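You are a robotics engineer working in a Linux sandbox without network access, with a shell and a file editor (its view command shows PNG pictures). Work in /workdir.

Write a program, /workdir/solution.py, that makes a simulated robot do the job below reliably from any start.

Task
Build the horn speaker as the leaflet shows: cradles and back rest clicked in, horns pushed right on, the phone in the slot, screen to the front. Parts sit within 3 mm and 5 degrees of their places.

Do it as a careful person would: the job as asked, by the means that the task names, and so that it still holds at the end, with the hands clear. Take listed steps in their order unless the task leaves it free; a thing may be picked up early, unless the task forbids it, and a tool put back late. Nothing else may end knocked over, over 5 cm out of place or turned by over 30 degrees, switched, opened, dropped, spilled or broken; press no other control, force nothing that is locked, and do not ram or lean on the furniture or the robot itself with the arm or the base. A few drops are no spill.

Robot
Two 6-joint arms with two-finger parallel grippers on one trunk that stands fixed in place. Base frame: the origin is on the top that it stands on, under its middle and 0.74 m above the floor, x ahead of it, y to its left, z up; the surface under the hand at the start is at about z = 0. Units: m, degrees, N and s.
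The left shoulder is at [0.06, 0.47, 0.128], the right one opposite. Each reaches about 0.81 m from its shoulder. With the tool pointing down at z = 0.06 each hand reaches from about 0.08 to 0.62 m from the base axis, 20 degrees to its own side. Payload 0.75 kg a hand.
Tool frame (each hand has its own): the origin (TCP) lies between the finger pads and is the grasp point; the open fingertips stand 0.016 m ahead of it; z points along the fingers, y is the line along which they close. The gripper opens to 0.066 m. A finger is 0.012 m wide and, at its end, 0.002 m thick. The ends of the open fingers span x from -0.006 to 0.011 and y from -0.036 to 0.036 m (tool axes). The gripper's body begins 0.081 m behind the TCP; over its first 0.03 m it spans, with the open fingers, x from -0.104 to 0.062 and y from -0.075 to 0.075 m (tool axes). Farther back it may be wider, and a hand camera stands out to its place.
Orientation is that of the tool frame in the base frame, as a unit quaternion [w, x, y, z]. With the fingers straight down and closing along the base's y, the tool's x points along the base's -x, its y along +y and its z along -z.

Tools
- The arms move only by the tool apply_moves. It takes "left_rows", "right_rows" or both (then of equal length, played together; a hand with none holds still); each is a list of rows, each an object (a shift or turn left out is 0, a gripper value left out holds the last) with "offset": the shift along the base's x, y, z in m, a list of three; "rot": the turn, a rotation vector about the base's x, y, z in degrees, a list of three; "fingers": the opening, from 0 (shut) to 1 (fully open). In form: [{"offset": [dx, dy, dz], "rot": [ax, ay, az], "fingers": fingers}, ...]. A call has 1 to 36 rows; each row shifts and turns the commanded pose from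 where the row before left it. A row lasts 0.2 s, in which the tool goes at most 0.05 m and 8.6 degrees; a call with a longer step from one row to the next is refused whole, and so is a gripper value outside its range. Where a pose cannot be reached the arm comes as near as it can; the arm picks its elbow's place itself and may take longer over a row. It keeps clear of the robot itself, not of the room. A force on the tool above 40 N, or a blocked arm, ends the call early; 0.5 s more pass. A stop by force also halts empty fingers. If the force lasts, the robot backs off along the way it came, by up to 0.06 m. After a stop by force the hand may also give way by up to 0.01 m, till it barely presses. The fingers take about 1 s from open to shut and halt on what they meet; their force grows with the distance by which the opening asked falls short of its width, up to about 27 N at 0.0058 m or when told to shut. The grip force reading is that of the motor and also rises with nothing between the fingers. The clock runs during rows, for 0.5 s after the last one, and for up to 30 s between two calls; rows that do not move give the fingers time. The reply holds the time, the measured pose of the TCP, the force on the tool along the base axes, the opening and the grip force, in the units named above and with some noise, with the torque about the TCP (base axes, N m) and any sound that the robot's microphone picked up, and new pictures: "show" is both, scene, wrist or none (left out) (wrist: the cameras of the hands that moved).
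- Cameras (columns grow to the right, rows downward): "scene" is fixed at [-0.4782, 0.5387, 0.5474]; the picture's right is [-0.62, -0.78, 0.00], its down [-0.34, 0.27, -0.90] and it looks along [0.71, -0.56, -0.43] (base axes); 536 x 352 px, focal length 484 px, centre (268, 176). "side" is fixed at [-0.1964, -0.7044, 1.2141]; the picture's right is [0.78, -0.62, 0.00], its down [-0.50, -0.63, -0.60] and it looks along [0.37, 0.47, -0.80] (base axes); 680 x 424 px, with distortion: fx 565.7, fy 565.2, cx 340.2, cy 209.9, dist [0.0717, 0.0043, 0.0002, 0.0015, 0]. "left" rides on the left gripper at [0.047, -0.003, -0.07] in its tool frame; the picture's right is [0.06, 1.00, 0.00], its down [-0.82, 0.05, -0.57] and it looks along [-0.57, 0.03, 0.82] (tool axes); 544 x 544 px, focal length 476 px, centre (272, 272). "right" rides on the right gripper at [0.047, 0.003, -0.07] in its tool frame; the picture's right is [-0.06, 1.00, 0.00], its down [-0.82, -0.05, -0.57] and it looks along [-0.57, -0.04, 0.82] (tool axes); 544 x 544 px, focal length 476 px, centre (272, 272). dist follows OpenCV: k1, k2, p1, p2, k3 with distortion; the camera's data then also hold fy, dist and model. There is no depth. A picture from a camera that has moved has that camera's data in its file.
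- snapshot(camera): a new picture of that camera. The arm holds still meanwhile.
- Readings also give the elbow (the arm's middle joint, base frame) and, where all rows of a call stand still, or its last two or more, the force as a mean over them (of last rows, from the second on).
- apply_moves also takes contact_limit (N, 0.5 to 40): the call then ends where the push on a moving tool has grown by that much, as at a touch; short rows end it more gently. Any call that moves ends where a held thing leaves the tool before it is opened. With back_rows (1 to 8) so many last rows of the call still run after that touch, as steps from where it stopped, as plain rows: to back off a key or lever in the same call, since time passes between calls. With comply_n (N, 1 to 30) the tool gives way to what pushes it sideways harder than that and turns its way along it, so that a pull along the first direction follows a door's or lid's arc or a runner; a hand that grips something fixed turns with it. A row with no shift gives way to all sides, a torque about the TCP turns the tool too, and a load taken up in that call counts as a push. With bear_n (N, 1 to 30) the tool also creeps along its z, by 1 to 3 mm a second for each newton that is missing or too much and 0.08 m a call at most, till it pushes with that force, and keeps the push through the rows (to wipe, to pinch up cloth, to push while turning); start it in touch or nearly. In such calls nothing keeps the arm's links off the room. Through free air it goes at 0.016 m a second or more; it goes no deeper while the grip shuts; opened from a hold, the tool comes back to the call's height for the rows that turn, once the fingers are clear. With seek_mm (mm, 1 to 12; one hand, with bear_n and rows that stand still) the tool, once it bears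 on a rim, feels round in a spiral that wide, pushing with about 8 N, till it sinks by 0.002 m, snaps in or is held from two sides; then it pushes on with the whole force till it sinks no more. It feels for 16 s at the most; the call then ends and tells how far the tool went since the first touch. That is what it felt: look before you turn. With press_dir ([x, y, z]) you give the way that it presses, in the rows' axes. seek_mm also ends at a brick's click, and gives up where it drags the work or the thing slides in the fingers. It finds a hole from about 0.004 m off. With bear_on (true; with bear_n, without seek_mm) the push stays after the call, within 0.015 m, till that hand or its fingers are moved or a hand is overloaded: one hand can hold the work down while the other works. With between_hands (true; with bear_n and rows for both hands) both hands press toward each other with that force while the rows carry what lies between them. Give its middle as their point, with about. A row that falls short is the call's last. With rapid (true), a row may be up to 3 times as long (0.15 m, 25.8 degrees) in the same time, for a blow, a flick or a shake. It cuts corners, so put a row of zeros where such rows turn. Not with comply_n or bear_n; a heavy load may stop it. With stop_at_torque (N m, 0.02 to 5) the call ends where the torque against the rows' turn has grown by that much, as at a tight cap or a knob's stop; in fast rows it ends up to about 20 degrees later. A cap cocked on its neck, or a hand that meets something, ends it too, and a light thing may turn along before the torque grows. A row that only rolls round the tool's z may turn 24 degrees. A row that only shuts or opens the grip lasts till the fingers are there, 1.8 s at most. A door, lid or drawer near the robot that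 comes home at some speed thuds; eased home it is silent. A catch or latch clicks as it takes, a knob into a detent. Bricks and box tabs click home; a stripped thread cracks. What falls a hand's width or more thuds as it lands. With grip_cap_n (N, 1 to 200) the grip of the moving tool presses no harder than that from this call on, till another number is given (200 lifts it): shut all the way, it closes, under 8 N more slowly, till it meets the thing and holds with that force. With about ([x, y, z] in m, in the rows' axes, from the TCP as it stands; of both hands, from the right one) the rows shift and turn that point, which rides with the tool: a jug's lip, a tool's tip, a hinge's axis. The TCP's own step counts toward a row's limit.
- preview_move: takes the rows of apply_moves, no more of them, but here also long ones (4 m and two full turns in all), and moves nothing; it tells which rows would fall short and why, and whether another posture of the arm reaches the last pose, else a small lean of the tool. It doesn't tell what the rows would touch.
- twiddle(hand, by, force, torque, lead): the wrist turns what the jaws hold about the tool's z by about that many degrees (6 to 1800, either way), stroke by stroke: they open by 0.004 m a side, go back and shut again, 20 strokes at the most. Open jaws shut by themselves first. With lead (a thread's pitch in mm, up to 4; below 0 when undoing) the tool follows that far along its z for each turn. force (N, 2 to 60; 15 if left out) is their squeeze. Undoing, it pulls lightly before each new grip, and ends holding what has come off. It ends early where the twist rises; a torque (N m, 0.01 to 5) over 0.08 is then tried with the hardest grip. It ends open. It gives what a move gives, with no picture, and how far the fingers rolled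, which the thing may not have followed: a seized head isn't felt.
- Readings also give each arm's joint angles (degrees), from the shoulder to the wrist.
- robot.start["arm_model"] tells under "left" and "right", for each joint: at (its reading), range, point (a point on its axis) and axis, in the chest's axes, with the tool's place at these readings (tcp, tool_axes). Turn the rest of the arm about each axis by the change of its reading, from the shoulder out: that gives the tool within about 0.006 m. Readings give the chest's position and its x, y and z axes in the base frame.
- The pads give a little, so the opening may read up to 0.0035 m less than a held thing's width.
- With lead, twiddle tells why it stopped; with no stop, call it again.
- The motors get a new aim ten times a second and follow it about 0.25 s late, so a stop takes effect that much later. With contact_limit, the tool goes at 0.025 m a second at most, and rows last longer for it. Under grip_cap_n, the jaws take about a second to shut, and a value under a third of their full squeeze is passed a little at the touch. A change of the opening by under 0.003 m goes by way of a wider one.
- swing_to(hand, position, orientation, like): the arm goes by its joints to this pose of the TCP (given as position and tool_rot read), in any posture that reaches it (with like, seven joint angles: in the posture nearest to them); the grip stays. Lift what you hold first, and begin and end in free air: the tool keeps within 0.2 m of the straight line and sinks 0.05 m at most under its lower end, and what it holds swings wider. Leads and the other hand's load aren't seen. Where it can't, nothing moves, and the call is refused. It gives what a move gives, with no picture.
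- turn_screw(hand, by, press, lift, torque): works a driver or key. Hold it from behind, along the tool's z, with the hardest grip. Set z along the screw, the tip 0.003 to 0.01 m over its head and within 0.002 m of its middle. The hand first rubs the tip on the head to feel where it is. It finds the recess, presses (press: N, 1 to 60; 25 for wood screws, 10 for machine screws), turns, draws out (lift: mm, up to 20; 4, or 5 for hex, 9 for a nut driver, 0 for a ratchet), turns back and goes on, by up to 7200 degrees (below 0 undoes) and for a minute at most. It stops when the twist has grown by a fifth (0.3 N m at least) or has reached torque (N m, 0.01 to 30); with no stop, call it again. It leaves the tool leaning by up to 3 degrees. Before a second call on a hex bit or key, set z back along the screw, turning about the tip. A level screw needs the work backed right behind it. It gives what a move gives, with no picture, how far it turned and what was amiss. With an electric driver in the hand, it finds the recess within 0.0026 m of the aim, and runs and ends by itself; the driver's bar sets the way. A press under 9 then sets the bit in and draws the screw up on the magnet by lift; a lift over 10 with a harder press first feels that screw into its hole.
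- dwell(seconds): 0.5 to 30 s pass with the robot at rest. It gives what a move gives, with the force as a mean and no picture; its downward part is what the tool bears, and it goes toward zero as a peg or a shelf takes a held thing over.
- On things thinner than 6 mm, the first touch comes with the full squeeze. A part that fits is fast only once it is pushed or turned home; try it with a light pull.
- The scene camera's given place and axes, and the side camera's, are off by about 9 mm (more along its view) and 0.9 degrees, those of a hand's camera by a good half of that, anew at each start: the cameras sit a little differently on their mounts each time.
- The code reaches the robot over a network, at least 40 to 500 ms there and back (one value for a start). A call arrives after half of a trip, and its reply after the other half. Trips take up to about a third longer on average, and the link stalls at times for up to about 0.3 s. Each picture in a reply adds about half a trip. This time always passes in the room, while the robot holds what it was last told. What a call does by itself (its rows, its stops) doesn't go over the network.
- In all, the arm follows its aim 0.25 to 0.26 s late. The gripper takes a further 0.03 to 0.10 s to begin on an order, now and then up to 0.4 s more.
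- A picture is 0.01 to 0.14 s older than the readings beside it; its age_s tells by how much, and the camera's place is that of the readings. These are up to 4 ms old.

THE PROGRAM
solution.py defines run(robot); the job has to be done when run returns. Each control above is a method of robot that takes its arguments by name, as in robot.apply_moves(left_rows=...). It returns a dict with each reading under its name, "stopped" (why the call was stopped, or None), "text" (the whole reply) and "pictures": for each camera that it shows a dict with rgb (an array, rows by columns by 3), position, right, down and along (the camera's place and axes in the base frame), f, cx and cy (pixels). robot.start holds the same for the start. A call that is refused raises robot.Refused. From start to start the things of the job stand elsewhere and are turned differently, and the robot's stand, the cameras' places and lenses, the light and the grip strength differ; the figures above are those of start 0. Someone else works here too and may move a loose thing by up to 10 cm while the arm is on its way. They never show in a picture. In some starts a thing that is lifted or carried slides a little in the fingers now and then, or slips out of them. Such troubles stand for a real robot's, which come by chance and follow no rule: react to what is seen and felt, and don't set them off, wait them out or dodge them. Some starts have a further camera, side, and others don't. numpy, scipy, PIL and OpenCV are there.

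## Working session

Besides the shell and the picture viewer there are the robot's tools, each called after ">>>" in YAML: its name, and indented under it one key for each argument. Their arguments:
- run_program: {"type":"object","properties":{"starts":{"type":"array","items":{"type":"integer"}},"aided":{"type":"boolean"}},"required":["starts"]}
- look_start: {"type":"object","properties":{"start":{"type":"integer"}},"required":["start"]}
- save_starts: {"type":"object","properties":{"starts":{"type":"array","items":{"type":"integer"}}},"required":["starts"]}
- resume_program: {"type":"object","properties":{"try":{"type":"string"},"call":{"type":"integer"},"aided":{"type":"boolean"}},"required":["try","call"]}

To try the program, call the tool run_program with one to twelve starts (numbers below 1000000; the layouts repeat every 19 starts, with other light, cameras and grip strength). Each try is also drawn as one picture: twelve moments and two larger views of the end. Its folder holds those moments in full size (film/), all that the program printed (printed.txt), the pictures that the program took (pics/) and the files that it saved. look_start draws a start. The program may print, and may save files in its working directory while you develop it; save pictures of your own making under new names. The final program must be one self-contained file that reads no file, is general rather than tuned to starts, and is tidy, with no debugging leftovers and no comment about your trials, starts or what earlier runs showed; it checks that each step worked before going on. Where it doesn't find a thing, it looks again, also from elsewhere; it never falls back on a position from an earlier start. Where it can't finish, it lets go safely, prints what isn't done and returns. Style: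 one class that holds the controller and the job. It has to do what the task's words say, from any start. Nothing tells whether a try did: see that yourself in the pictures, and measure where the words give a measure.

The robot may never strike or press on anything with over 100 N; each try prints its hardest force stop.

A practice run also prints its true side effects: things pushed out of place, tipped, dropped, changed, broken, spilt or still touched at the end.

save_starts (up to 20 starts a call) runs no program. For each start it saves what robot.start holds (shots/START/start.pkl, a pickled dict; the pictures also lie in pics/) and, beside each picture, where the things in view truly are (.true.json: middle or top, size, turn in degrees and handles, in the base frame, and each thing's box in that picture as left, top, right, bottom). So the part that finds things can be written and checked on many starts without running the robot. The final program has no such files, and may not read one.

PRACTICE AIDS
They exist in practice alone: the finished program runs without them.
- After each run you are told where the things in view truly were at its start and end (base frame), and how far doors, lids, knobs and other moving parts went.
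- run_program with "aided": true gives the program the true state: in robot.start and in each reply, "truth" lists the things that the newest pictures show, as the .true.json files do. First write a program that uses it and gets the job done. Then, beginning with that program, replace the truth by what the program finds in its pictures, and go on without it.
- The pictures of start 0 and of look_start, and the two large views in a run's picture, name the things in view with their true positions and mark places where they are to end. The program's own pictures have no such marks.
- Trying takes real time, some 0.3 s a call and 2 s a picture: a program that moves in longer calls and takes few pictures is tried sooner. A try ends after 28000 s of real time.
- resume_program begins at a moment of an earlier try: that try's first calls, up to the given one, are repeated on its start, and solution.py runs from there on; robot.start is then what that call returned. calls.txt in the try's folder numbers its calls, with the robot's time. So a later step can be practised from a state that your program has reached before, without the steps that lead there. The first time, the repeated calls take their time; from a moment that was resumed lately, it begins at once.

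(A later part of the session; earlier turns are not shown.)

```bash
cd /workdir && cat src/g_handling.py
```

```text
    # ---------------------------------------------------------------------------- choosing a hold

    def strain(self, hand, tool):
        """How awkward a pose of the tool is for the arm; infinite where it can't be taken."""
        joints = self.solve(hand, tool) if tool[2, 2] < -0.3 else None
        if joints is None:
            return np.inf
        failures = sum(each == hand and max(sizes(gap(pose, tool))) < 25 for each, pose in self.failed)
        return slant(tool[:3, 2]) + 3 * (cramp(joints) + failures) + abs(joints[5]) / 200

    def holds(self, poses, grasps, hands=HANDS):
        """The ways in which the arms could hold a part at one of these poses, if there is room."""
        holds = [SimpleNamespace(hand=hand, pose=pose, grasp=grasp, opening=None,
                                 cost=grasp.cost + self.strain(hand, pose @ inverse(grasp.grip)))
                 for hand, pose, grasp in itertools.product(hands, poses, grasps)]
        return [hold for hold in holds if hold.cost < 15]

    def puts(self, name, grasps, hands=HANDS):
        """The holds for putting a part into its place. A horn goes on from its own side, with the camera behind it."""
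        if KIND[name] == "horn":
            hands = [hand for hand in hands if name.startswith(hand)]
            grasps = [grasp for grasp in grasps if grasp.grip[:3, 0] @ self.arms["left"].mount[:3, 2] > 0.2]
        return self.holds([self.at["base"] @ PLACES[name] @ alike for alike in ALIKE[KIND[name]]], grasps, hands)

    def check_room(self, name, hold):
        """Finds the opening with which the hand best fits round the part; the less room, the higher the cost."""
        if hold.opening is not None:
            return
        hand, width, tool = hold.hand, hold.grasp.width, hold.pose @ inverse(hold.grasp.grip)
        hold.opening, room, things = 0, 0, self.things([name])
        ways = [self.solve(hand, pose, slack=4) for pose in (tool, tool @ shift(z=-55), shift(z=LIFT) @ tool)]
        part = {} if hold.grasp is self.arms[hand].grasp else {name: (MODELS[KIND[name]], hold.pose)}
        shut = hand_solids(tool, width + 3)
        if all(way is not None for way in ways) and self.clearance(shut, part, 2) > 0.5:
            hold.cost += 2 * (max(map(cramp, ways)) - cramp(ways[0]))
            most = self.clearance(shut, things, 8)
            if most > 1:
                most = min(most, self.clearance(self.arm_solids(hand, ways[1], width + 8, laden=False), things, 8))
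            for opening in np.minimum(width + np.array([20, 14, 8]), FULL_OPENING) if most > 1 else ():
                clear = self.clearance(self.arm_solids(hand, ways[0], opening, laden=False), things, 8)
                room, hold.opening = max((room, hold.opening), (min(clear, most, (opening - width) / 2), opening))
                if clear >= most:
                    break
        hold.cost += max(6 - room, 0) / 1.5 if room > 1 else np.inf

    def best_hold(self, name, holds):
        """The hold that costs least with the room taken into account, or None if none has room."""
        best, least = None, np.inf
        for hold in sorted(holds, key=lambda hold: hold.cost):
            if hold.cost >= least:
                break
            self.check_room(name, hold)
            if hold.cost < least:
                best, least = hold, hold.cost
        return best

    def best_take(self, name):
        return self.best_hold(name, self.holds([self.at[name]], GRASPS[KIND[name]]))

    def meeting(self, name, take, put):
        """A pose in the air at which one hand can take a part over from the other, or None."""
        holds = sorted((take, put), key=lambda hold: hold.hand)
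        left, right = (inverse(hold.grasp.grip) for hold in holds)
        if left[:3, 2] @ right[:3, 2] < -0.55:
            return None
        for backs in ((0, 0), (0, -25), (-25, 0)):
            hands = [hand_solids(shift(z=999) @ tool @ shift(z=back), min(hold.grasp.width + 16, FULL_OPENING))
                     for tool, back, hold in zip((left, right), backs, holds)]
            if self.clearance(*hands, 8) < 7:
                return None
        wrists = carry(left, (0, 0, -150)) - carry(right, (0, 0, -150))
        level = np.eye(4)
        level[:3, :3] = Rotation.align_vectors(
            [DOWN, (0, 1, 0)], [left[:3, 2] + right[:3, 2], wrists / np.linalg.norm(wrists)], (20, 1))[0].as_matrix()
        for yaw in (0, 20, -20, 40, -40):
            pose = self.footing @ shift(190, 0, 260) @ turn(z=yaw) @ level @ shift(*-MODELS[KIND[name]].middle)
            tools = [(hand, pose @ tool @ shift(z=back))
                     for hand, tool in zip(HANDS, (left, right)) for back in (0, -55)]
            if all(self.strain(hand, tool) < 10 for hand, tool in tools) and all(
                    self.clearance(self.arm_solids(hand, self.solve(hand, tool), laden=False), self.things([name])) > 15
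                    for hand, tool in tools):
                return pose
        return None

    def choose_route(self, name):
        """The best holds to take a part and to put it in its place, and where it changes hands, if it does."""
        grasps, hand = GRASPS[KIND[name]], self.holder(name)
        if hand:
            grasp = self.arms[hand].grasp
            takes = [SimpleNamespace(hand=hand, grasp=grasp, opening=0, cost=0)]
            puts = self.puts(name, [grasp], [hand]) + self.puts(name, grasps, [OTHER[hand]])
        else:
            takes, puts = self.holds([self.at[name]], grasps), self.puts(name, grasps)

        def cost(take, put):
            return take.cost / 2 + put.cost + HAND_OVER_COST * (take.hand != put.hand)

        routes = [(cost(take, put), take, put) for take, put in itertools.product(takes, puts)
                  if take.hand != put.hand or take.grasp is put.grasp]
        best, least = None, np.inf
        for bound, take, put in sorted(routes, key=lambda route: route[0])[:30000]:
            if bound >= least:
                break
            for hold in (take, put):
                if cost(take, put) < least:
                    self.check_room(name, hold)
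            if cost(take, put) < least:
                meeting = None if take.hand == put.hand else self.meeting(name, take, put)
                if take.hand == put.hand or meeting is not None:
                    best, least = (take, put, meeting), cost(take, put)
        return best

    # ---------------------------------------------------------------------- taking and letting go

    def reach_for(self, name, hold, doubt=RESTING):
        """Brings the open hand up to a part and measures the part from there."""
        hand = hold.hand
        self.travel(hand, self.reachable(hand, self.pose_of(name) @ inverse(hold.grasp.grip) @ shift(z=-55)),
                    fingers=FULL_OPENING)
        giver = [self.photograph(OTHER[hand])] if self.holder(name) else []
        return self.measure([self.look(hand), *giver], name, doubt=doubt)[name]

    def take_hold(self, name, hold):
        hand, width = hold.hand, hold.grasp.width
        pose = self.pose_of(name)
        tool = shift(z=-hold.grasp.deeper) @ pose @ inverse(hold.grasp.grip)
        self.grip(hand, hold.opening)
        self.settle(hand, tool @ shift(z=-35), within=1.5)
        for _ in range(3):
            if not self.glide(hand, tool, contact_limit=10):
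                break
        else:
            raise RuntimeError(f"the {hand} hand met something on its way to the {name}")
        self.settle(hand, tool, within=1.2)
        self.grip(hand, 0)
        if not width - 4.5 < self.opening(hand) < width + 3:
            self.grip(hand, hold.opening)
            raise RuntimeError(f"the fingers missed the {name}")
        self.at.pop(name, None)
        pinched = inverse(hold.grasp.grip) @ PINCH
        off = gap(PINCH, inverse(self.tool(hand)) @ pose @ pinched) * (1, 0, 1, 0, 1, 0)  # the fingers centre it
        self.arms[hand].part, self.arms[hand].grasp = name, new_grasp(nudged(PINCH, off) @ inverse(pinched), width)

    @contextmanager
    def trying(self, hold):
        """Remembers a hold that fails, so that another one is preferred the next time."""
        try:
            yield
        except RuntimeError:
            self.failed.append((hold.hand, hold.pose @ inverse(hold.grasp.grip)))
            raise

    def pick(self, name, hold):
        """Makes sure that a part is still there, takes it and lifts it clear."""
        hand = hold.hand
        self.park(OTHER[hand])
        with self.trying(hold):
            found = self.reach_for(name, hold)
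        self.note("pick", "%.2f" % found.share, found.count, gap(hold.pose, found.pose))
        in_holder = name in HOLDERS and sizes(gap(HOLDERS[name], hold.pose))[0] < 5
        poor = found.share < 0.8 and not in_holder and self.doubted != name
        self.doubted = name if poor else None
        if poor or not found.sure or max(sizes(gap(hold.pose, found.pose))) > 8:
            self.forget(name)
            raise RuntimeError(f"the {name} isn't where it was")
        with self.trying(hold):
            self.take_hold(name, hold)
        if self.glide(hand, self.farthest(hand, [shift(z=height) @ self.tool(hand) for height in range(LIFT, 30, -10)])):
            raise RuntimeError(f"the {name} didn't come up freely")

    def lose_track(self, hand):
        """Breaks off a step when the pictures don't show how a part is held; the second time it is laid down."""
        name, grasp = self.arms[hand].part, self.arms[hand].grasp
        if grasp.unclear:
            self.recover()
            self.set_down(hand)
        grasp.unclear = True
        raise RuntimeError(f"it can't be made out how the {name} sits in the fingers")

    def hand_over(self, name, put, meeting):
        """Passes a part to the other hand, which takes it as it has to be held at its place."""
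        giver = OTHER[put.hand]
        self.park(put.hand)
        self.travel(giver, self.reachable(giver, meeting @ inverse(self.arms[giver].grasp.grip)))
        found = self.reach_for(name, put, spread(2, 2))
        self.note("meet", "%.2f" % found.share, found.count, gap(meeting, found.pose))
        if not found.sure:
            self.lose_track(giver)
        self.take_hold(name, SimpleNamespace(hand=put.hand, grasp=put.grasp, opening=put.grasp.width + 16))
        self.arms[giver].part = None
        self.grip(giver, self.arms[giver].grasp.width + 16)
        self.draw_back(giver)

    def open_hand(self, hand, opening):
        arm = self.arms[hand]
        self.relax(hand)
        self.at[arm.part], arm.part = self.pose_of(arm.part), None
        self.grip(hand, opening)

    def draw_back(self, hand):
        self.glide(hand, self.farthest(hand, [self.tool(hand) @ shift(z=-back) for back in range(55, -1, -11)]))

    def free_spot(self, hand):
        """The best hold for laying down what a hand holds: low, and well clear of the other things."""
        arm = self.arms[hand]
        name, shape, poses = arm.part, MODELS[KIND[arm.part]], []
        for stance, yaw, spot in itertools.product(stances(shape), range(0, 360, 45), FREE_SPOTS):
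            pose = turn(z=yaw)
            pose[:3, :3] = pose[:3, :3] @ stance
            pose[:3, 3] = spot - np.r_[carry(pose, shape.middle)[:2], carry(pose, shape.corners)[:, 2].min() - 2]
            poses.append(pose)
        arm.grasp.cost = 0
        holds = self.holds(poses, [arm.grasp], [hand])
        others = [*self.things(["board"]).values(), (MODELS["work space"], np.eye(4))]
        for hold in holds:
            free = self.clearance({name: (shape, shift(z=4) @ hold.pose)}, self.things(), 6) > 5
            room = min(separation(shape, hold.pose, *other, 40) for other in others) if free else -np.inf
            middle = carry(hold.pose, shape.middle)
            hold.cost += (middle[2] + 40 - room) / 10 + abs(middle[1] - 215 * SIDE[hand]) / 200
            hold.cost += unhandy(name, hold.pose)
        return self.best_hold(name, holds)

    def set_down(self, hand):
        """Lays what a hand holds on a free spot."""
        arm, hold = self.arms[hand], self.free_spot(hand)
        name = arm.part
        if hold is None:
            raise RuntimeError(f"there is no room to lay the {name} down")
        self.note("set down", hold.pose[:3, 3], hold.pose[:3, 2], "%.1f" % hold.cost)
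        self.park(OTHER[hand])
        self.travel(hand, self.reachable(hand, shift(z=LIFT) @ hold.pose @ inverse(arm.grasp.grip)))
        self.measure([self.photograph(hand)], name, wide=arm.grasp.unclear)
        for _ in range(3):
            if not self.bring(hand, hold.pose, contact_limit=9):
                break
        self.open_hand(hand, hold.opening)
        self.draw_back(hand)
        self.forget(name)

    def lay_aside(self, name):
        """Moves a part that is awkward to get at, or to hold, to a free spot."""
        if not self.holder(name):
            if name not in self.at:
                self.hunt(name)
            takes, rests = self.holds([self.at[name]], GRASPS[KIND[name]]), stances(MODELS[KIND[name]])
            for take in takes:
                take.cost += min(slant(rest @ take.grasp.grip[2, :3]) + unhandy(name, rest) for rest in rests)
            take = self.best_hold(name, takes)
            if take is None:
                self.forget(name)
                raise RuntimeError(f"the {name} can't be got hold of as it lies")
            self.pick(name, take)
        self.set_down(self.holder(name))
        self.hunt(name)

    # ----------------------------------------------------------------------------------- fitting

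    def bring(self, hand, pose, pace=12.0, **options):
        """Moves the held part straight to a pose."""
        return self.glide(hand, pose @ inverse(self.arms[hand].grasp.grip), pace, **options)

    def present(self, hand, hover, place):
        """Holds a part ready near its place and measures how it sits in the fingers, from several sides."""
        arm, watcher = self.arms[hand], OTHER[hand]
        name, shape = arm.part, MODELS[KIND[arm.part]]
        distance, angle = sizes(gap(self.pose_of(name), hover))
        if distance > 40 or angle > 25:
            self.park(watcher)
            above = [shift(z=height) @ hover @ inverse(arm.grasp.grip) for height in (30, 20, 10)]
            self.travel(hand, self.reachable(hand, self.farthest(hand, above)))
        self.bring(hand, hover, contact_limit=10)
        placing = self.solve(hand, place @ inverse(arm.grasp.grip), slack=8)
        avoid = [self.arm_solids(hand, placing)] if placing is not None else []
        focus, yaws = carry(hover, shape.middle * (1, 1, 0.4)), (130, 50)
        if KIND[name] == "horn":
            focus, yaws = carry(place, (-45, 0, 0)) + (0, 0, 10), (90,)
        views = [self.look_at(watcher, focus, SIDE[hand] * yaw, 20, 210, avoid=avoid, subject=[name]) for yaw in yaws]
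        views = [view for view in views if view] + [self.photograph(hand)]
        g0 = arm.grasp.grip
        found = self.measure(views, name)[name]
        if not found.sure or found.share < 0.55:
            found = self.measure(views, name, wide=True)[name]
        self.note("present", "%.2f" % found.share, found.count, gap(g0, arm.grasp.grip), np.array([v.share for v in views]))
        if not found.sure:
            self.lose_track(hand)

    def glance(self, hand, *others):
        """Measures the held part and others again with both cameras from where they are. Tells if they are seen."""
        names = [self.arms[hand].part, *others]
        found = self.measure([self.look(OTHER[hand]), self.photograph(hand)], *names)
        self.note("seen", np.array([found[name].share for name in names]))
        return all(found[name].sure for name in names)

    def advance(self, hand, pose, way, **options):
        """Moves the held part along a way to a pose, leaving it as little aside as the arm can't correct."""
        offset = (self.pose_of(self.arms[hand].part) - pose)[:3, 3]
        aside = offset - way * (way @ offset)
        return self.bring(hand, shift(*aside * (np.abs(aside) < 0.9)) @ pose, **options)

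    def line_up(self, hand, pose, way):
        """Brings the held part up to a pose in steps; where it lands aside, it takes a new run-up."""
        for _ in range(3):
            for back in (13, 6, 0):
                self.advance(hand, shift(*-back * way) @ pose, way, pace=4)
            offset = (self.pose_of(self.arms[hand].part) - pose)[:3, 3]
            self.note("lined", offset)
            if np.abs(offset - way * (way @ offset)).max() < 1.3:
                break

    def plug(self, hand, place):
        """Puts a tab into its slot, one corner first, and presses it till it clicks. Tells if it did."""
        name, grip, clicks = self.arms[hand].part, self.arms[hand].grasp.grip, self.clicks
        axis, half = TABS[KIND[name]]

        def tilted(way):
            return place @ shift(*(half - 3) * way) @ shift(z=8) @ turn(*np.cross((0, 0, 7), way)) @ shift(*-half * way)

        def trouble(way):
            tool = tilted(way) @ inverse(grip)
            room = self.clearance(hand_solids(shift(z=-3) @ tool, self.opening(hand)), self.things(), 12)
            return self.strain(hand, shift(z=15) @ tool) - room

        way = min((np.eye(3)[axis], -np.eye(3)[axis]), key=trouble)
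        along, up = place[:3, :3] @ way, place[:3, 2]
        across = np.cross(up, along)
        corner = shift(*half * way)
        mouth = place @ corner @ shift(z=8)

        def tip():
            return (self.pose_of(name) @ corner)[:3, 3]

        def offset():
            return np.array([along, across, up]) @ (tip() - mouth[:3, 3])

        def sweep(reach):
            return [self.swing(hand, tip(), across * (side * reach - offset()[1])) for side in (1, -1, 0)]

        for height, pace in ((15, 12), (8, 3), (2, 3)):
            self.bring(hand, shift(*height * up) @ tilted(way), pace)
        self.note("above", offset())
        self.rub(hand, [self.swing(hand, tip(), (-3 - offset()[0]) * along - offset()[1] * across)], 1, rest=6)
        for reach in (2.5, 3, 4, 5):
            self.note("touch", offset(), self.force(hand))
            if offset()[2] < -1.5 or offset()[0] > -0.5:
                break
            self.rub(hand, sweep(reach), 1 if offset()[2] < 1.5 else 2)
        if offset()[2] > -1.5:
            return False
        pushed = 0
        while offset()[0] < -0.4 and pushed < 6:
            push = self.flex(hand, tip(), 2 * along)
            self.rub(hand, [push / 2] + [push + change for change in sweep(1)], 1, pace=1.2)
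            pushed += 2
            self.note("push", offset(), self.force(hand), gap(place, self.pose_of(name))[3:])
        part = self.pose_of(name) @ corner
        upright = nudged(part, np.r_[0, 0, 0, gap(part, mouth)[3:]]) @ inverse(grip @ corner)
        change = self.reachable(hand, upright) - self.joints(hand)
        self.rub(hand, [change * (i + 1) / 8 for i in range(8)] + [change + side for side in sweep(1)], 2, pace=1.2)
        self.note("upright", gap(place, self.pose_of(name)), self.force(hand), self.clicks)
        if gap(place, self.pose_of(name))[2] > 6 and self.clicks <= clicks:
            return False
        self.rub(hand, [self.flex(hand, tip(), -pushed * along)], 3, pace=4)
        for newtons in (6, 10, 15):
            if self.clicks <= clicks:
                self.rub(hand, [], newtons, rest=8)
                self.note("press", gap(place, self.pose_of(name)), self.force(hand), self.clicks)
        if self.clicks <= clicks:
            self.glance(hand)
        return self.clicks > clicks or abs(gap(place, self.pose_of(name))[2]) < 1.2

    def lower(self, hand, place, depth, across):
        """Lowers a part into its place, feeling across where it catches. Tells if it got there."""
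        name = self.arms[hand].part

        def offset():
            return self.pose_of(name)[:3, 3] - place[:3, 3]

        self.line_up(hand, shift(z=depth + 3) @ place, DOWN)
        self.note("above", gap(place, self.pose_of(name)))
        reaches = [4, 3, 2]
        for _ in range(16):
            before = offset()[2]
            height = max(before - (7 if before > depth - 3 else 12), -1)
            self.advance(hand, shift(z=height) @ place, DOWN, pace=2, contact_limit=5)
            self.note("slide", gap(place, self.pose_of(name)), self.force(hand), bool(self.readings["stopped"]), self.clicks)
            if offset()[2] < 1 or before - offset()[2] < 1.5 or self.force(hand)[2] > 5:
                self.glance(hand)
                self.note("glance", gap(place, self.pose_of(name)))
                if offset()[2] < 1.8 or not reaches:
                    break
                if self.force(hand)[2] > 2 or self.readings["stopped"] or offset()[2] > depth - 3:
                    reach, point = reaches.pop(), self.pose_of(name)[:3, 3]
                    self.rub(hand, [self.swing(hand, point, across * (side * reach - across @ offset()))
                                    for side in (1, -1, 0)], 2)
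                    self.note("feel", gap(place, self.pose_of(name)), self.force(hand), self.clicks)
        return offset()[2] < 2.5

    def slide_on(self, hand, place):
        """Slides a horn over the end of the duct, watching that the duct stays. Tells if it went on."""
        name, depth, way = self.arms[hand].part, DEPTHS["horn"], place[:3, 0]

        def seat():
            return self.place_for(name, place, "duct")

        def left_to_go():
            return way @ (seat() - self.pose_of(name))[:3, 3]

        self.bring(hand, shift(z=2) @ seat() @ shift(-depth - 16), pace=6)
        if not self.glance(hand, "duct") or self.error("duct")[2] > 3:
            return False
        start = shift(z=0.7) @ seat()  # a horn that is too low catches on the duct sooner than one that is too high
        self.line_up(hand, start @ shift(-depth - 3), way)
        self.note("before", gap(seat(), self.pose_of(name)))
        highest = max(self.error("duct")[2], 0.3) + 1.2
        for goal, lag in ((depth - 4, 2.5), (depth - 9, 4.5), (depth - 15, 5.5), (9, 6), (0.5, 7)):
            self.bring(hand, start @ shift(-goal), pace=2)
            seen = self.glance(hand, "duct")
            self.note("on", goal, gap(seat(), self.pose_of(name)), self.at["duct"][:3, 3], self.force(hand), self.clicks)
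            free_play = max(0, way @ (place - start)[:3, 3])  # the cradles may lean towards the horn at first
            if not seen or left_to_go() > goal + lag + free_play or self.error("duct")[2] > highest:
                break
        return left_to_go() < 14

    def note(self, *words):
        print("  ", *words)
```

```bash
cd /workdir && cat src/h_job.py
```

```text
    # --------------------------------------------------------------------------------------- job

    def place_for(self, name, near, parent="base"):
        """Where a part belongs, as the base or the duct now stands, turned as like to a pose as it may be."""
        frame = self.at["base"]
        if parent == "duct":
            frame = self.pose_of("duct") @ inverse(inverse(frame) @ self.place_for("duct", self.pose_of("duct")))
        places = [frame @ PLACES[name] @ alike for alike in ALIKE[KIND[name]]]
        return min(places, key=lambda place: sizes(gap(place, near))[1])

    def error(self, name, parent="base"):
        """How far a part's middle is shifted, and the part turned, from its place."""
        pose, middle = self.pose_of(name), shift(*MODELS[KIND[name]].middle)
        return gap(self.place_for(name, pose, parent) @ middle, pose @ middle)

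    def is_on(self, name):
        """Whether a part sits on the speaker, if not yet exactly in its place."""
        if name not in self.at:
            return False
        error = self.error(name)
        slack = {"horn": 16, "duct": 7, "phone": 7}.get(KIND[name], 4)
        return abs(error[0]) < 5 and abs(error[1]) < slack and abs(error[2]) < 3.5 and sizes(error)[1] < 10

    def fetch(self, name):
        """Gets a part into a hand so that it can go into its place from there. Gives its hold at that place."""
        for _ in range(3):
            route = self.choose_route(name)
            if route:
                break
            self.lay_aside(name)
        else:
            raise RuntimeError(f"the {name} can't be held so that it goes into its place")
        take, put, meeting = route
        self.note(name, take.hand, put.hand, "cost %.1f %.1f" % (take.cost, put.cost), *[x for h in (take, put) for x in (carry(inverse(h.grasp.grip), PINCH[:3, 3]), inverse(h.grasp.grip)[:3, 2], h.opening)])
        if not self.holder(name):
            self.pick(name, take)
        if meeting is not None:
            with self.trying(put):
                self.hand_over(name, put, meeting)
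        return put

    def insert(self, name):
        """Takes a part from wherever it is, puts it into its place and lets go of it."""
        put = self.fetch(name)
        hand, kind, grasp = put.hand, KIND[name], self.arms[put.hand].grasp
        way = put.pose[:3, 0] if kind == "horn" else DOWN
        before, aside = HOVERS[kind]
        hover = shift(*aside - way * (DEPTHS[kind] + before)) @ put.pose
        grasp.cost += 2.5  # a grasp that fails again and again is given up for another
        self.present(hand, hover, put.pose)
        place = self.place_for(name, put.pose, "duct" if kind == "phone" else "base")
        hold = self.best_hold(name, self.puts(name, [grasp], [hand]))
        if hold is None:
            raise RuntimeError(f"the {name} has slid too far in the fingers")
        if kind in TABS:
            went_in = self.plug(hand, place)
        elif kind == "horn":
            went_in = self.slide_on(hand, place)
        else:
            went_in = self.lower(hand, place, DEPTHS[kind], place[:3, 1 if kind == "duct" else 0])
        if not went_in:
            self.relax(hand)
            out = way @ (self.pose_of(name) - place)[:3, 3] + DEPTHS[kind] + 16
            self.bring(hand, shift(*-way * out) @ self.pose_of(name), pace=4)
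            raise RuntimeError(f"the {name} didn't go into its place")
        self.open_hand(hand, hold.opening)
        self.draw_back(hand)

    def mount(self, name):
        """Sees to it that a part sits on the speaker."""
        if name not in self.at and not self.holder(name):
            self.hunt(name)
        if not self.is_on(name):
            if KIND[name] == "horn":
                self.level_duct()
            self.insert(name)
            found = self.measure([self.look(hand) for hand in HANDS], name)[name]
            self.note("result", "%.2f" % found.share, self.error(name), "t %.0f" % self.readings["time_s"], "clicks", self.clicks)
            if not found.sure:
                self.forget(name)
            if not self.is_on(name):
                raise RuntimeError(f"the {name} doesn't sit in its place")
        self.placed.append(name)

    def outward(self, hand, parent="base"):
        """How far the horn on a hand's side is from being right on."""
        return SIDE[hand] * self.error(hand + " horn", parent)[1]

    def horns_home(self, within):
        offsets = [self.outward(hand, parent) for hand in HANDS for parent in ("base", "duct")]
        return np.abs([*offsets, self.error("duct")[1]]).max() < within

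    def take_horn(self, hand, doubt):
        """Takes hold of the horn on a hand's side of the duct, leaning away from the other hand."""
        name = hand + " horn"
        upright = inverse(self.at["base"] @ PLACES[name]) @ self.place_for(name, self.at[name])
        grasp = new_grasp(PINCH @ inverse(shift(25, 0, 6) @ pointing(0, 28)) @ upright, 50)
        hold = SimpleNamespace(hand=hand, grasp=grasp, opening=FULL_OPENING)
        self.reach_for(name, hold, doubt)
        self.take_hold(name, hold)

    def level_duct(self):
        """Makes the duct lie right in its cradles; a lone horn can tip it, and a push can lever a cradle up."""
        for hand in HANDS:
            name = hand + " horn"
            if name in self.placed and self.error("duct")[2] > 3:
                self.park(OTHER[hand])
                self.at[name] = self.place_for(name, self.at[name], "duct")
                self.take_horn(hand, spread((1, 4, 2), (3, 1, 1)))
                self.bring(hand, self.place_for(name, self.pose_of(name)), pace=2)
                self.open_hand(hand, FULL_OPENING)
                self.draw_back(hand)
                self.at["duct"] = self.place_for("duct", self.at["duct"])
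                self.measure([self.look(hand)], "duct")
        if self.error("duct")[2] > 1.1:
            self.click_home("duct", [hand for hand in HANDS if not self.arms[hand].part])

    def press_horns(self):
        """Takes a horn in each hand and pushes both right on at once, with the duct in the middle."""
        for hand in HANDS:
            self.park(hand)
        for hand in HANDS:
            self.take_horn(hand, PLAY["horn"])
        beyond = dict.fromkeys(HANDS, 0.0)
        for attempt in range(7):
            self.measure([self.photograph(hand) for hand in HANDS])
            self.note("press", np.array([self.outward(h) for h in HANDS]), self.error("duct")[:3], *(self.force(h) for h in HANDS), self.clicks)
            if self.horns_home(0.9) or attempt == 6:
                break
            for hand in sorted(HANDS, key=self.outward, reverse=True):
                if abs(self.outward(hand)) > 0.5 or self.outward(hand, "duct") > 0.9:
                    lag = max(self.outward(hand), self.outward(hand, "duct"))
                    beyond[hand] = np.clip(beyond[hand] + 0.6 * lag * (attempt > 0), -2, 4)
                    place = self.place_for(hand + " horn", self.pose_of(hand + " horn"))
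                    self.bring(hand, place @ shift(beyond[hand]), pace=2)
                    self.arms[hand].in_step[:] = False
        for hand in HANDS:
            self.open_hand(hand, FULL_OPENING)
        for hand in HANDS:
            self.draw_back(hand)

    def unlatched(self):
        return sum(KIND[name] in TABS for name in self.placed) - self.clicks

    def click_home(self, name, hands):
        """Presses on the duct or the back rest with a fingertip, to latch tabs that a nudge has unlatched.

        The tool leans so that the finger can leave by shutting; the arm would drag the work sideways.
        """
        spot, headings = ((-18, 0, 91), [0]) if name == "duct" else ((35, 0, 139), [90, -90])
        spot = shift(*carry(self.at["base"], spot) + self.error(name)[:3])
        ways, choices = ((0, 40, 0), (20, 40, 1), (-20, 40, 1), (0, 32, 3)), []
        for heading, (change, lean, cost), side in itertools.product(headings, ways, BOTH):
            tool = spot @ pointing(heading + change, lean) @ turn(z=90 * side) @ shift(-5.3, 6.5 * side, -16)
            room = self.clearance(hand_solids(shift(z=8) @ tool, 10), self.things(), 3)
            choices += [(self.strain(hand, tool) + self.strain(hand, shift(z=25) @ tool) + cost + 3 * rank - 2 * room,
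                         hand, tool) for rank, hand in enumerate(hands) if room > 0.5]
        if not choices:
            raise RuntimeError(f"there is no room to press on the {name}")
        _, hand, tool = min(choices, key=lambda choice: choice[0])
        self.park(OTHER[hand])
        self.travel(hand, self.reachable(hand, shift(z=25) @ tool), fingers=10)
        for newtons in (5, 7, 10):
            for height in (14, 8, 3):
                self.glide(hand, shift(z=height) @ tool, pace=4, fingers=10)
            for push in (2, newtons / 2 + 1, newtons):
                self.rub(hand, [], push, rest=8)
                self.note("click", hand, name, push, gap(tool, self.tool(hand))[:3], self.force(hand), self.clicks)
                if self.unlatched() <= 0:
                    break
            held = self.unlatched() <= 0
            self.grip(hand, 0)
            self.note("shut", gap(tool, self.tool(hand))[:3], self.force(hand), self.clicks)
            self.glide(hand, shift(z=10) @ self.tool(hand), pace=8)
            self.note("off", self.clicks)
            if self.unlatched() <= 0 or not held:
                break
        self.glide(hand, shift(z=25) @ tool)

    def inspect(self):
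        """Measures the speaker from all sides, and strikes off the parts that are no longer on it."""
        views = []
        for hand in HANDS:
            self.park(OTHER[hand])
            views += [self.look_at(hand, (0, 0, 65), -SIDE[hand] * yaw, 20, 220, subject=self.placed)
                      for yaw in (130, 50)]
        views = [view for view in views if view]
        for name, found in self.measure(views).items():
            if name in self.placed and not found.sure and not self.measure(views, name, doubt=spread(3, 3))[name].sure:
                self.forget(name)
        if "phone" in self.placed and self.phone_marks(views, self.at["phone"]) < -1.5:
            self.at["phone"] = self.judge(views, [colour_map(view, self.scene(view)) for view in views], "phone",
                                          [self.at["phone"]]).pose
        self.placed = [name for name in self.placed if self.is_on(name)]
        self.note("inspect", self.clicks, *("\n      %s %s" % (n, self.error(n)) for n in self.placed))

    def make_fast(self):
        """Pushes the horns right on and latches the tabs again, where that is needed."""
        def whole():
            return {"duct", "left horn", "right horn"} <= set(self.placed)

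        self.inspect()
        for within in (1.7, 2.0, 2.2) if "phone" in self.placed else (1.5, 1.9, 2.2):
            if whole() and (self.misplaced() or not self.horns_home(within)):
                self.press_horns()
                self.inspect()
        for attempt in range(8):
            if whole() and self.unlatched() > 0:
                name = "back rest" if attempt % 2 and "back rest" in self.placed else "duct"
                self.click_home(name, HANDS[::1 if attempt % 4 < 2 else -1])

    def misplaced(self):
        return [name for name in self.placed if (np.array(sizes(self.error(name))) > (2.7, 4.5)).any()]

    def faults(self):
        """What isn't done, in words."""
        faults = [f"the {name} isn't mounted" for name in PLACES if name not in self.placed]
        faults += [f"the {name} isn't quite in its place" for name in self.misplaced()]
        return faults + ["a tab isn't clicked in"] * (self.unlatched() > 0)

    def recover(self):
        """Gets empty hands out of the work after a mishap."""
        for hand, arm in self.arms.items():
            if arm.part in self.placed:
                self.open_hand(hand, FULL_OPENING)
            obstacles = {**self.things(), **self.arm_solids(OTHER[hand])}
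            if not arm.part and self.clearance(self.arm_solids(hand), obstacles) < 15:
                self.draw_back(hand)

    def persist(self, step, *arguments, attempts=3):
        for attempt in range(attempts):
            try:
                if attempt:
                    self.recover()
                return step(*arguments)
            except RuntimeError as trouble:
                if attempt == attempts - 1:
                    raise
                print(f"Trying again: {trouble}.")

    def hemmed_in(self, name):
        """Whether a part will be much harder to get at once the parts before it are mounted."""
        now, at = self.best_take(name), self.at
        earlier = itertools.takewhile(lambda each: each != name, PLACES)
        self.at = {**at, **{each: at["base"] @ PLACES[each] for each in earlier}}
        later, self.at = self.best_take(name), at
        return now is not None and (later is None or later.cost > now.cost + 2)

    def build(self):
        self.persist(self.take_stock)
        for name in PLACES:
            if self.hemmed_in(name):
                self.persist(self.lay_aside, name, attempts=6)
        for _ in range(len(PLACES) + 4):
            name = next((name for name in PLACES if name not in self.placed), None)
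            if name:
                self.persist(self.mount, name, attempts=14)
            if name == "right horn" or len(self.placed) == len(PLACES):
                self.persist(self.make_fast)
            if len(self.placed) == len(PLACES):
                self.persist(self.inspect)
            if not self.faults():
                break

    def finish(self, hand):
        """Leaves a hand empty and clear of the work."""
        if self.arms[hand].part:
            self.set_down(hand)
        self.park(hand)

    def work(self):
        for step, *arguments in ((self.build,), *((self.persist, self.finish, hand) for hand in HANDS)):
            try:
                step(*arguments)
            except Exception as trouble:  # whatever happens, the hands are to end empty and clear
                print(f"Giving up: {trouble}.")
        faults = self.faults()
        print("Not done: " + "; ".join(faults) + "." if faults else "The horn speaker is built.")


def run(robot):
    SpeakerBuilder(robot).work()
```

```bash
cd /workdir && cat src/a_geometry.py
```

```text
"""Builds the horn speaker: cradles, duct, horns, back rest and phone, in the leaflet's order.

Every part has a simple solid model. Fitting the models' edges to the hand cameras' pictures tells
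where the cameras and the parts truly are, and from that each arm's errors are learnt on the way.
One hand holds a part while the other one watches it go in.

Lengths are in mm and angles in degrees. Poses are 4 x 4 matrices in the frame of the parts board:
its origin lies on the table under the middle of the speaker's base, x points to the back, z up.
"""
import itertools
from contextlib import contextmanager
from types import SimpleNamespace

import cv2
import numpy as np
from scipy.spatial import ConvexHull
from scipy.spatial.transform import Rotation

RAD = np.pi / 180
HANDS = ("left", "right")
OTHER = {"left": "right", "right": "left"}
SIDE = {"left": 1, "right": -1}
DOWN = np.array([0.0, 0.0, -1.0])


# ---------------------------------------------------------------------------------------- poses

def shift(x=0.0, y=0.0, z=0.0):
    pose = np.eye(4)
    pose[:3, 3] = x, y, z
    return pose


def turn(x=0.0, y=0.0, z=0.0):
    """The pose turned by the rotation vector (x, y, z)."""
    pose = np.eye(4)
    pose[:3, :3] = cv2.Rodrigues(np.array([x, y, z], float) * RAD)[0]
    return pose


def inverse(pose):
    back = np.eye(4)
    back[:3, :3] = pose[:3, :3].T
    back[:3, 3] = -pose[:3, 3] @ pose[:3, :3]
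    return back


def carry(pose, points):
    return np.asarray(points) @ pose[:3, :3].T + pose[:3, 3]


def gap(start, end):
    """Shift and rotation vector, along the outer axes, that lead from one pose to another."""
    spin = Rotation.from_matrix(end[:3, :3] @ start[:3, :3].T).as_rotvec(degrees=True)
    return np.concatenate([end[:3, 3] - start[:3, 3], spin])


def nudged(pose, step):
    """The pose after a step as gap() gives it."""
    moved = turn(*step[3:]) @ pose
    moved[:3, 3] = pose[:3, 3] + step[:3]
    return moved


def sizes(step):
    return np.linalg.norm(step[:3]), np.linalg.norm(step[3:])


def spread(distance, angle):
    """Standard deviations of a pose."""
    return np.concatenate([np.broadcast_to(distance, 3), np.broadcast_to(angle, 3)]).astype(float)


def pointing(yaw, lean=0.0):
    """A tool that points down, leans the way its camera looks and has that camera look towards yaw."""
    return turn(z=yaw) @ turn(y=180 - lean)


# --------------------------------------------------------------------------------------- models

COLOURS = {  # logarithms of brightness, red over green and green over blue, facing up, against the board's
    "table": (-0.6, -0.14, -0.25), "board": (0, 0, 0), "wood": (0.43, 0, 0.1), "rim": (-0.2, 0.04, 0.01),
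    "hole": (-0.9, 0.04, 0), "dark": (-0.17, -0.15, -0.19), "black": (-0.55, -0.14, -0.17),
    "orange": (0.14, 0.35, 0.34), "grey": (0.48, -0.14, -0.14), "teal": (0.12, -0.92, -0.17),
    "screen": (-0.1, -0.08, -0.17), "paper": (0.8, -0.14, -0.14), "robot": (-0.5, -0.13, -0.15),
}
STUFF = {name: index for index, name in enumerate(COLOURS)}
TONES = np.array(list(COLOURS.values()), np.float32)
TO_TONE = np.array([(1 / 3, 1, 0), (1 / 3, -1, 1), (1 / 3, 0, -1)], np.float32)  # from logarithms of red, green, blue


def box(x0, x1, y0, y1, z0, z1):
    return np.array(list(itertools.product((x0, x1), (y0, y1), (z0, z1))), float)


def prism(outline, axis, low, high):
    return np.array([np.insert(np.array(point, float), axis, level)
                     for point in outline for level in (low, high)])


def rounded(a0, a1, b0, b1, radius):
    arc = np.linspace(0, np.pi / 2, 4)
    return [(a + sa * radius * (np.cos(t) - 1), b + sb * radius * (np.sin(t) - 1))
            for a, sa in ((a0, -1), (a1, 1)) for b, sb in ((b0, -1), (b1, 1)) for t in arc]


def disc(radius, x=0.0):
    return [(x + radius * np.cos(t), radius * np.sin(t)) for t in np.arange(8) * np.pi / 4]


def socket(x, y, outer, inner, top):
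    """Four walls on the board round a rectangular hole."""
    walls = []
    for s in (-1, 1):
        walls.append(box(x + s * inner[0], x + s * outer[0], y - outer[1], y + outer[1], 9, top))
        walls.append(box(x - inner[0], x + inner[0], y + s * inner[1], y + s * outer[1], 9, top))
    return walls


def convex(stuff, corners):
    """A convex piece: its planes and their stuff, its edges, and points all over its faces."""
    hull = ConvexHull(corners)
    _, first, plane_of = np.unique(hull.equations.round(3), axis=0, return_index=True, return_inverse=True)
    planes, plane_of = hull.equations[first], plane_of.ravel()
    stuffs = np.full(len(planes), STUFF[stuff])
    if stuff == "wood":  # plywood is darker on its cut edges
        stuffs[np.abs(planes[:, np.ptp(corners, axis=0).argmin()]) < 0.9] = STUFF["rim"]
    edges = [corners[np.delete(triangle, k)]
             for i, triangle in enumerate(hull.simplices) for k, j in enumerate(hull.neighbors[i])
             if j > i and hull.equations[i, :3] @ hull.equations[j, :3] < 0.9995]
    triangles = corners[hull.simplices]
    areas = np.linalg.norm(np.cross(*(triangles[:, 1:] - triangles[:, :1]).transpose(1, 0, 2)), axis=1) / 2
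    random = np.random.default_rng(0)
    chosen = random.choice(len(areas), int(hull.area / 10) + 1, p=areas / areas.sum())
    dots = np.einsum("ni,nij->nj", random.dirichlet((1, 1, 1), len(chosen)), triangles[chosen])
    return SimpleNamespace(corners=corners, planes=planes, stuffs=stuffs, edges=edges,
                           skin=np.c_[dots, planes[plane_of[chosen], :3], stuffs[plane_of[chosen]]])


def model(**pieces):
    """A solid made of convex pieces, given as lists of corner sets by the name of their stuff."""
    solids = [convex(stuff, corners) for stuff, corner_sets in pieces.items() for corners in corner_sets]
    points, ways = [], []
    for a, b in (edge for solid in solids for edge in solid.edges):
        length = np.linalg.norm(b - a)
        count = max(1, round(length / (2 if length < 160 else 6)))
        points.append(a + np.outer((np.arange(count) + 0.5) / count, b - a))
        ways.append(np.tile((b - a) / length, (count, 1)))
    points = np.vstack(points)
    corners = np.vstack([solid.corners for solid in solids])
    outline = np.vstack([corners, points])
    skin = np.vstack([solid.skin for solid in solids])
    for solid in solids:
        skin = skin[((skin[:, :3] + 0.01 * skin[:, 3:6]) @ solid.planes[:, :3].T + solid.planes[:, 3]).max(1) > 0]
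    return SimpleNamespace(
        solids=solids, points=points, ways=np.vstack(ways), corners=corners,
        outline=outline[np.unique((outline // 4).astype(int), axis=0, return_index=True)[1]],
        skin=np.random.default_rng(0).permutation(skin)[:600].astype(np.float32),
        lows=np.array([solid.corners.min(0) for solid in solids]),
        highs=np.array([solid.corners.max(0) for solid in solids]),
        middle=(corners.min(0) + corners.max(0)) / 2)


def finger(side):
    """A finger in the tool's frame, with the gripper shut."""
    blade = [(x, y, 16) for x in (0.3, 10.3) for y in (0, 1.5)]
    blade += [(-23.8, 6.6, -50), (-23.8, 21.5, -50), (19.4, 4.1, -30), (19.4, 21.5, -30), (19.4, 7, -50)]
    root = prism([(19, -30), (29, -40), (29, -52), (18, -81), (-15, -81), (-23.8, -50)], 1, 7, 22)
    return model(robot=[np.array(blade) * (1, side, 1), root * (1, side, 1)])


BOTH = (-1, 1)
MODELS = {
    "board": model(
        board=[box(-80, 150, -350, 350, 0, 9)],
        dark=[box(a * 58.5, a * 28, b * 75.4, b * 83.5, 9, 15) for a in BOTH for b in BOTH]
        + [box(a * 58.5, a * 50.4, b * 53, b * 75.4, 9, 15) for a in BOTH for b in BOTH]
        + [box(15, 31, b * 255, b * 295, 9, 28) for b in BOTH]
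        + socket(103, -190, (35, 9), (20.8, 3.9), 18) + socket(103, -245, (35, 9), (20.8, 3.9), 18)
        + socket(123, -65, (13, 37), (4.8, 29.8), 31) + socket(127, 70, (10, 28), (4, 22.8), 43)),
    "base": model(
        wood=[prism(rounded(-50, 50, -75, 75, 6), 2, 9, 21)],
        hole=[box(31.75, 38.25, -15.25, 15.25, 20, 21.02)]
        + [box(-20.25, 20.25, b * 39.75, b * 46.25, 20, 21.02) for b in BOTH]),
    "cradle": model(
        wood=[box(-22.5, 22.5, -3, 3, 8, 34)]
        + [prism([(a * 38, 8), (a * 38, 60), (a * 26.2, 60), (a * 22.5, 55.3), (a * 22.5, 8)], 1, -3, 3)
           for a in BOTH],
        rim=[box(-20, 20, -3, 3, 0, 8)]),
    "duct": model(
        grey=[np.vstack([box(-22, 22, -75, 75, -22, 22), box(-20.4, 20.4, -78, 78, -20.4, 20.4)])],
        dark=[box(-26, 26, b * 35.5, b * 39, -26, 26) for b in BOTH]
        + [box(-19.5, 19.5, b * 77, b * 78.02, -19.5, 19.5) for b in BOTH],
        black=[box(-5, 5, -30, 30, 21, 22.02)]),
    "horn": model(
        orange=[box(10.6, 44.5, -25, 25, -25, 25),
                np.vstack([box(10.6, 10.6, -25, 25, -25, 25), box(-44.5, -44.5, -44, 44, -44, 44)])],
        hole=[box(43.5, 44.52, -22.5, 22.5, -22.5, 22.5), box(-44.52, -44, -42, 42, -42, 42)]),
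    "rest": model(
        wood=[prism(rounded(-22, 22, 100, 126, 5) + [(-22, 8), (22, 8)], 0, -3, 3)],
        rim=[box(-3, 3, -15, 15, 0, 8)],
        dark=[box(-29, -3, -14.8, 14.8, 101.7, 114)]),
    "phone": model(
        teal=[prism(rounded(-29, 29, 0, 124, 7), 0, -4, 4)],
        screen=[prism(rounded(-27, 27, 2, 122, 5), 0, -4.05, -3)]),
    "leaflet": model(paper=[prism([(-96, 0), (-96, 2), (94, 265), (96, 264), (-94, 0)], 1, -210, 210)]),
    "work space": model(paper=[box(-55, 55, -205, 205, 9, 100)]),
    "hand": model(robot=[
        box(-24, 24, -78, 78, -116, -78), box(-36, 26, -30, 30, -230, -116), box(24, 62, -14, 14, -100, -72),
        prism([(-30, -160), (-30, -127), (-103, -93), (-118, -125), (-75, -165)], 1, -26, 26)]),
    "finger+": finger(1),
    "finger-": finger(-1),
    "link": model(robot=[box(-25, 310, -30, 30, -25, 25)]),
    "stand": model(robot=[  # with the margin that the robot keeps from itself
        prism(disc(48), 2, 0, 75), np.vstack([prism(disc(38), 2, 75, 76), prism(disc(38, -150), 2, 600, 601)])]
        + [prism(disc(radius), 2, 0, top) + (60, b * 470, 0) for b in BOTH for radius, top in ((105, 20), (80, 150))]),
}

KIND = {"board": "board", "base": "base", "leaflet": "leaflet", "stand": "stand", "duct": "duct",
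        "left cradle": "cradle", "right cradle": "cradle", "left horn": "horn", "right horn": "horn",
        "back rest": "rest", "phone": "phone"}

HOLDERS = {  # where the board holds a part ready
    "left cradle": shift(103, -190, 10), "right cradle": shift(103, -245, 10),
    "left horn": shift(-9.6, 275, 53), "right horn": shift(-9.6, -275, 53),
    "back rest": shift(127.3, 70, 9) @ turn(y=-1.5), "phone": shift(123, -65, 9),
}

PLACES = {  # where the parts belong on the base, in the leaflet's order
    "left cradle": shift(0, 43, 13), "right cradle": shift(0, -43, 13), "duct": shift(0, 0, 69),
    "left horn": shift(0, 90.75, 69) @ turn(z=-90), "right horn": shift(0, -90.75, 69) @ turn(z=90),
    "back rest": shift(35, 0, 13), "phone": shift(0, 0, 50),
}

ALIKE = {  # turns that leave a part as it is
    "cradle": [turn(), turn(z=180)], "duct": [turn(), turn(z=180)], "rest": [turn()], "phone": [turn()],
    "horn": [turn(x=angle) for angle in (0, 90, 180, -90)],
}

HALF_TURNS = [turn(), turn(x=180), turn(y=180), turn(z=180)]
FLIPS = {  # turns after which a part looks much as before
    "duct": [turn(y=angle) for angle in (0, 90, 180, -90)], "horn": [turn()],
    **{kind: [shift(z=z) @ half @ shift(z=-z) for half in HALF_TURNS[:count]]
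       for kind, z, count in (("cradle", 34, 2), ("rest", 67, 4), ("phone", 62, 4))},
}

PLAY = {  # how far a part of the speaker may shift unseen
    "base": spread((0.3, 0.3, 0.02), (0.02, 0.02, 0.2)), "cradle": spread((0.3, 1.5, 0.3), (3, 0.3, 0.3)),
    "duct": spread((0.5, 2.5, 0.5), (1, 1, 0.5)), "horn": spread((0.7, 2.5, 1), (2, 1, 1)),
    "rest": spread((2, 0.3, 0.3), (0.3, 2, 0.3)), "phone": spread((1.5, 2, 0.5), (1.5, 1.5, 1)),
}

RESTING = spread((2, 2, 0.4), (0.6, 0.6, 2))  # how far a part that lies or stands somewhere may be off

DEPTHS = {"cradle": 8, "rest": 8, "duct": 30, "horn": 31.75, "phone": 41}  # how far a part slides into its place
HOVERS = {  # how far before that a part is held to be looked at, and how far aside; a horn needs room to swing
    "horn": (80, (0, 0, 50)), "phone": (16, (-12, 0, 10)),
    **dict.fromkeys(("cradle", "rest", "duct"), (16, (0, 0, 10))),
}
TABS = {"cradle": (0, 20), "rest": (1, 15)}  # the axis along which a tab runs, and half its length

# The phone's lens and earpiece: where they are, how far along the phone their ground lies, darker or lighter.
PHONE_MARKS = (((4.1, 0, 112), 7, -1), ((-4.1, 0, 117.6), 2.7, 1))

FREE_SPOTS = [(x, b * y, 9 * (x > -80)) for x in (-130, -20, 40, 100) for y in (170, 215, 270) for b in BOTH]

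PINCH = shift(5.3, 0, 13)  # where the fingertips bear, in the tool's frame
HAND_OVER_COST = 4
SLIDE = 20  # how far a part may slide down in the fingers unnoticed
LIFT = 65  # how far a part is lifted before it is carried off


def new_grasp(grip, width, cost=0.0, deeper=0.0):
    """A way to hold a part; grip is its pose in the tool's frame, and the hand aims that much deeper."""
    return SimpleNamespace(grip=grip, width=width, cost=cost, deeper=deeper, unclear=False)


def pinches(points, axis, width, cost, plate=None):
    """Grasps from all sides at these points of a part, closing along an axis.

    For a plate, given by its thin axis and half its thickness, there are shallow ones too, for when it lies flat.
    """
    grasps = []
    for point, angle, side in itertools.product(points, range(0, 360, 10), BOTH):
        across = side * np.eye(3)[axis]
        along = turn(*across * angle)[:3, :3] @ np.roll(across, 1)
        pinch = shift(*point)
        pinch[:3, :3] = np.array([np.cross(across, along), across, along]).T
        grasps.append(new_grasp(PINCH @ inverse(pinch), width, cost))
        if plate and abs(along[plate[0]]) > 0.6:
            thin, half = plate
            pinch[thin, 3] -= np.sign(along[thin]) * (np.abs(pinch[thin, :3]) @ (5, 0, 3) - half + 2)
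            grasps.append(new_grasp(PINCH @ inverse(pinch), width, cost + 2.5, deeper=1.5))
    return grasps


GRASPS = {
    "cradle": pinches([(0, 0, 19)], 1, 6, 0) + pinches([(a * 12, 0, 20) for a in BOTH], 1, 6, 1.5)
    + pinches([(a * 30.2, 0, 48) for a in BOTH], 0, 15.5, 3, plate=(1, 3))
    + pinches([(a * 10, 0, 17) for a in (-1, 0, 1)], 2, 34, 2, plate=(1, 3)),
    "duct": pinches([(0, 0, -2)], 0, 44, 0) + pinches([(0, b * 15, -2) for b in BOTH], 0, 44, 0.7)
    + [grasp for axis in (0, 2) for grasp in pinches([(0, b * 57, 0) for b in BOTH], axis, 44, 2.5)],
    "horn": pinches([(26, 0, 0)], 1, 50, 0) + pinches([(26, 0, 0)], 2, 50, 0),
    "rest": pinches([(0, 0, 60), (0, 0, 121)], 0, 6, 2.5)
    + [grasp for z in (26, 40, 52, 65, 80, 95, 112)
       for grasp in pinches([(0, 0, z)], 1, 44, abs(z - 65) / 30, plate=(0, 3))],
    "phone": pinches([(0, 0, 98)], 0, 8, 0) + pinches([(0, 0, 55)], 0, 8, 2)
    + [grasp for z in (22, 40, 62, 85, 105)
       for grasp in pinches([(0, 0, z)], 1, 58, 1 + abs(z - 62) / 30, plate=(0, 4))],
}


def slant(direction):
    """The cost of having the tool point this way instead of down."""
    return (np.arccos(np.clip(direction @ DOWN, -1, 1)) / RAD / 25) ** 2


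def unhandy(name, pose):
    """The cost of laying a part down like this: a horn that stands on end can't be taken so as to go on the duct."""
    return 12 * (KIND[name] == "horn" and abs(pose[2, 0]) > 0.7)


def hand_solids(tool, opening):
    """The models and poses of a hand."""
    return {"hand": (MODELS["hand"], tool), "finger+": (MODELS["finger+"], tool @ shift(y=opening / 2)),
            "finger-": (MODELS["finger-"], tool @ shift(y=-opening / 2))}


def separation(first, first_pose, second, second_pose, limit):
    """About how far apart two solids are, up to limit; below zero where they overlap."""
    least = limit
    into_first = inverse(first_pose) @ second_pose
    for solid, other, pose in ((first, second, into_first), (second, first, inverse(into_first))):
        corners = carry(pose, other.corners)
        near = np.flatnonzero(((solid.lows - limit < corners.max(0)) & (solid.highs + limit > corners.min(0))).all(1))
        if not len(near):
            return limit
        points = carry(pose, other.outline)
        for i in near:
            close = points[((points > solid.lows[i] - limit) & (points < solid.highs[i] + limit)).all(1)]
            if len(close):
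                planes = solid.solids[i].planes
                least = min(least, (close @ planes[:, :3].T + planes[:, 3]).max(1).min())
    return least
```

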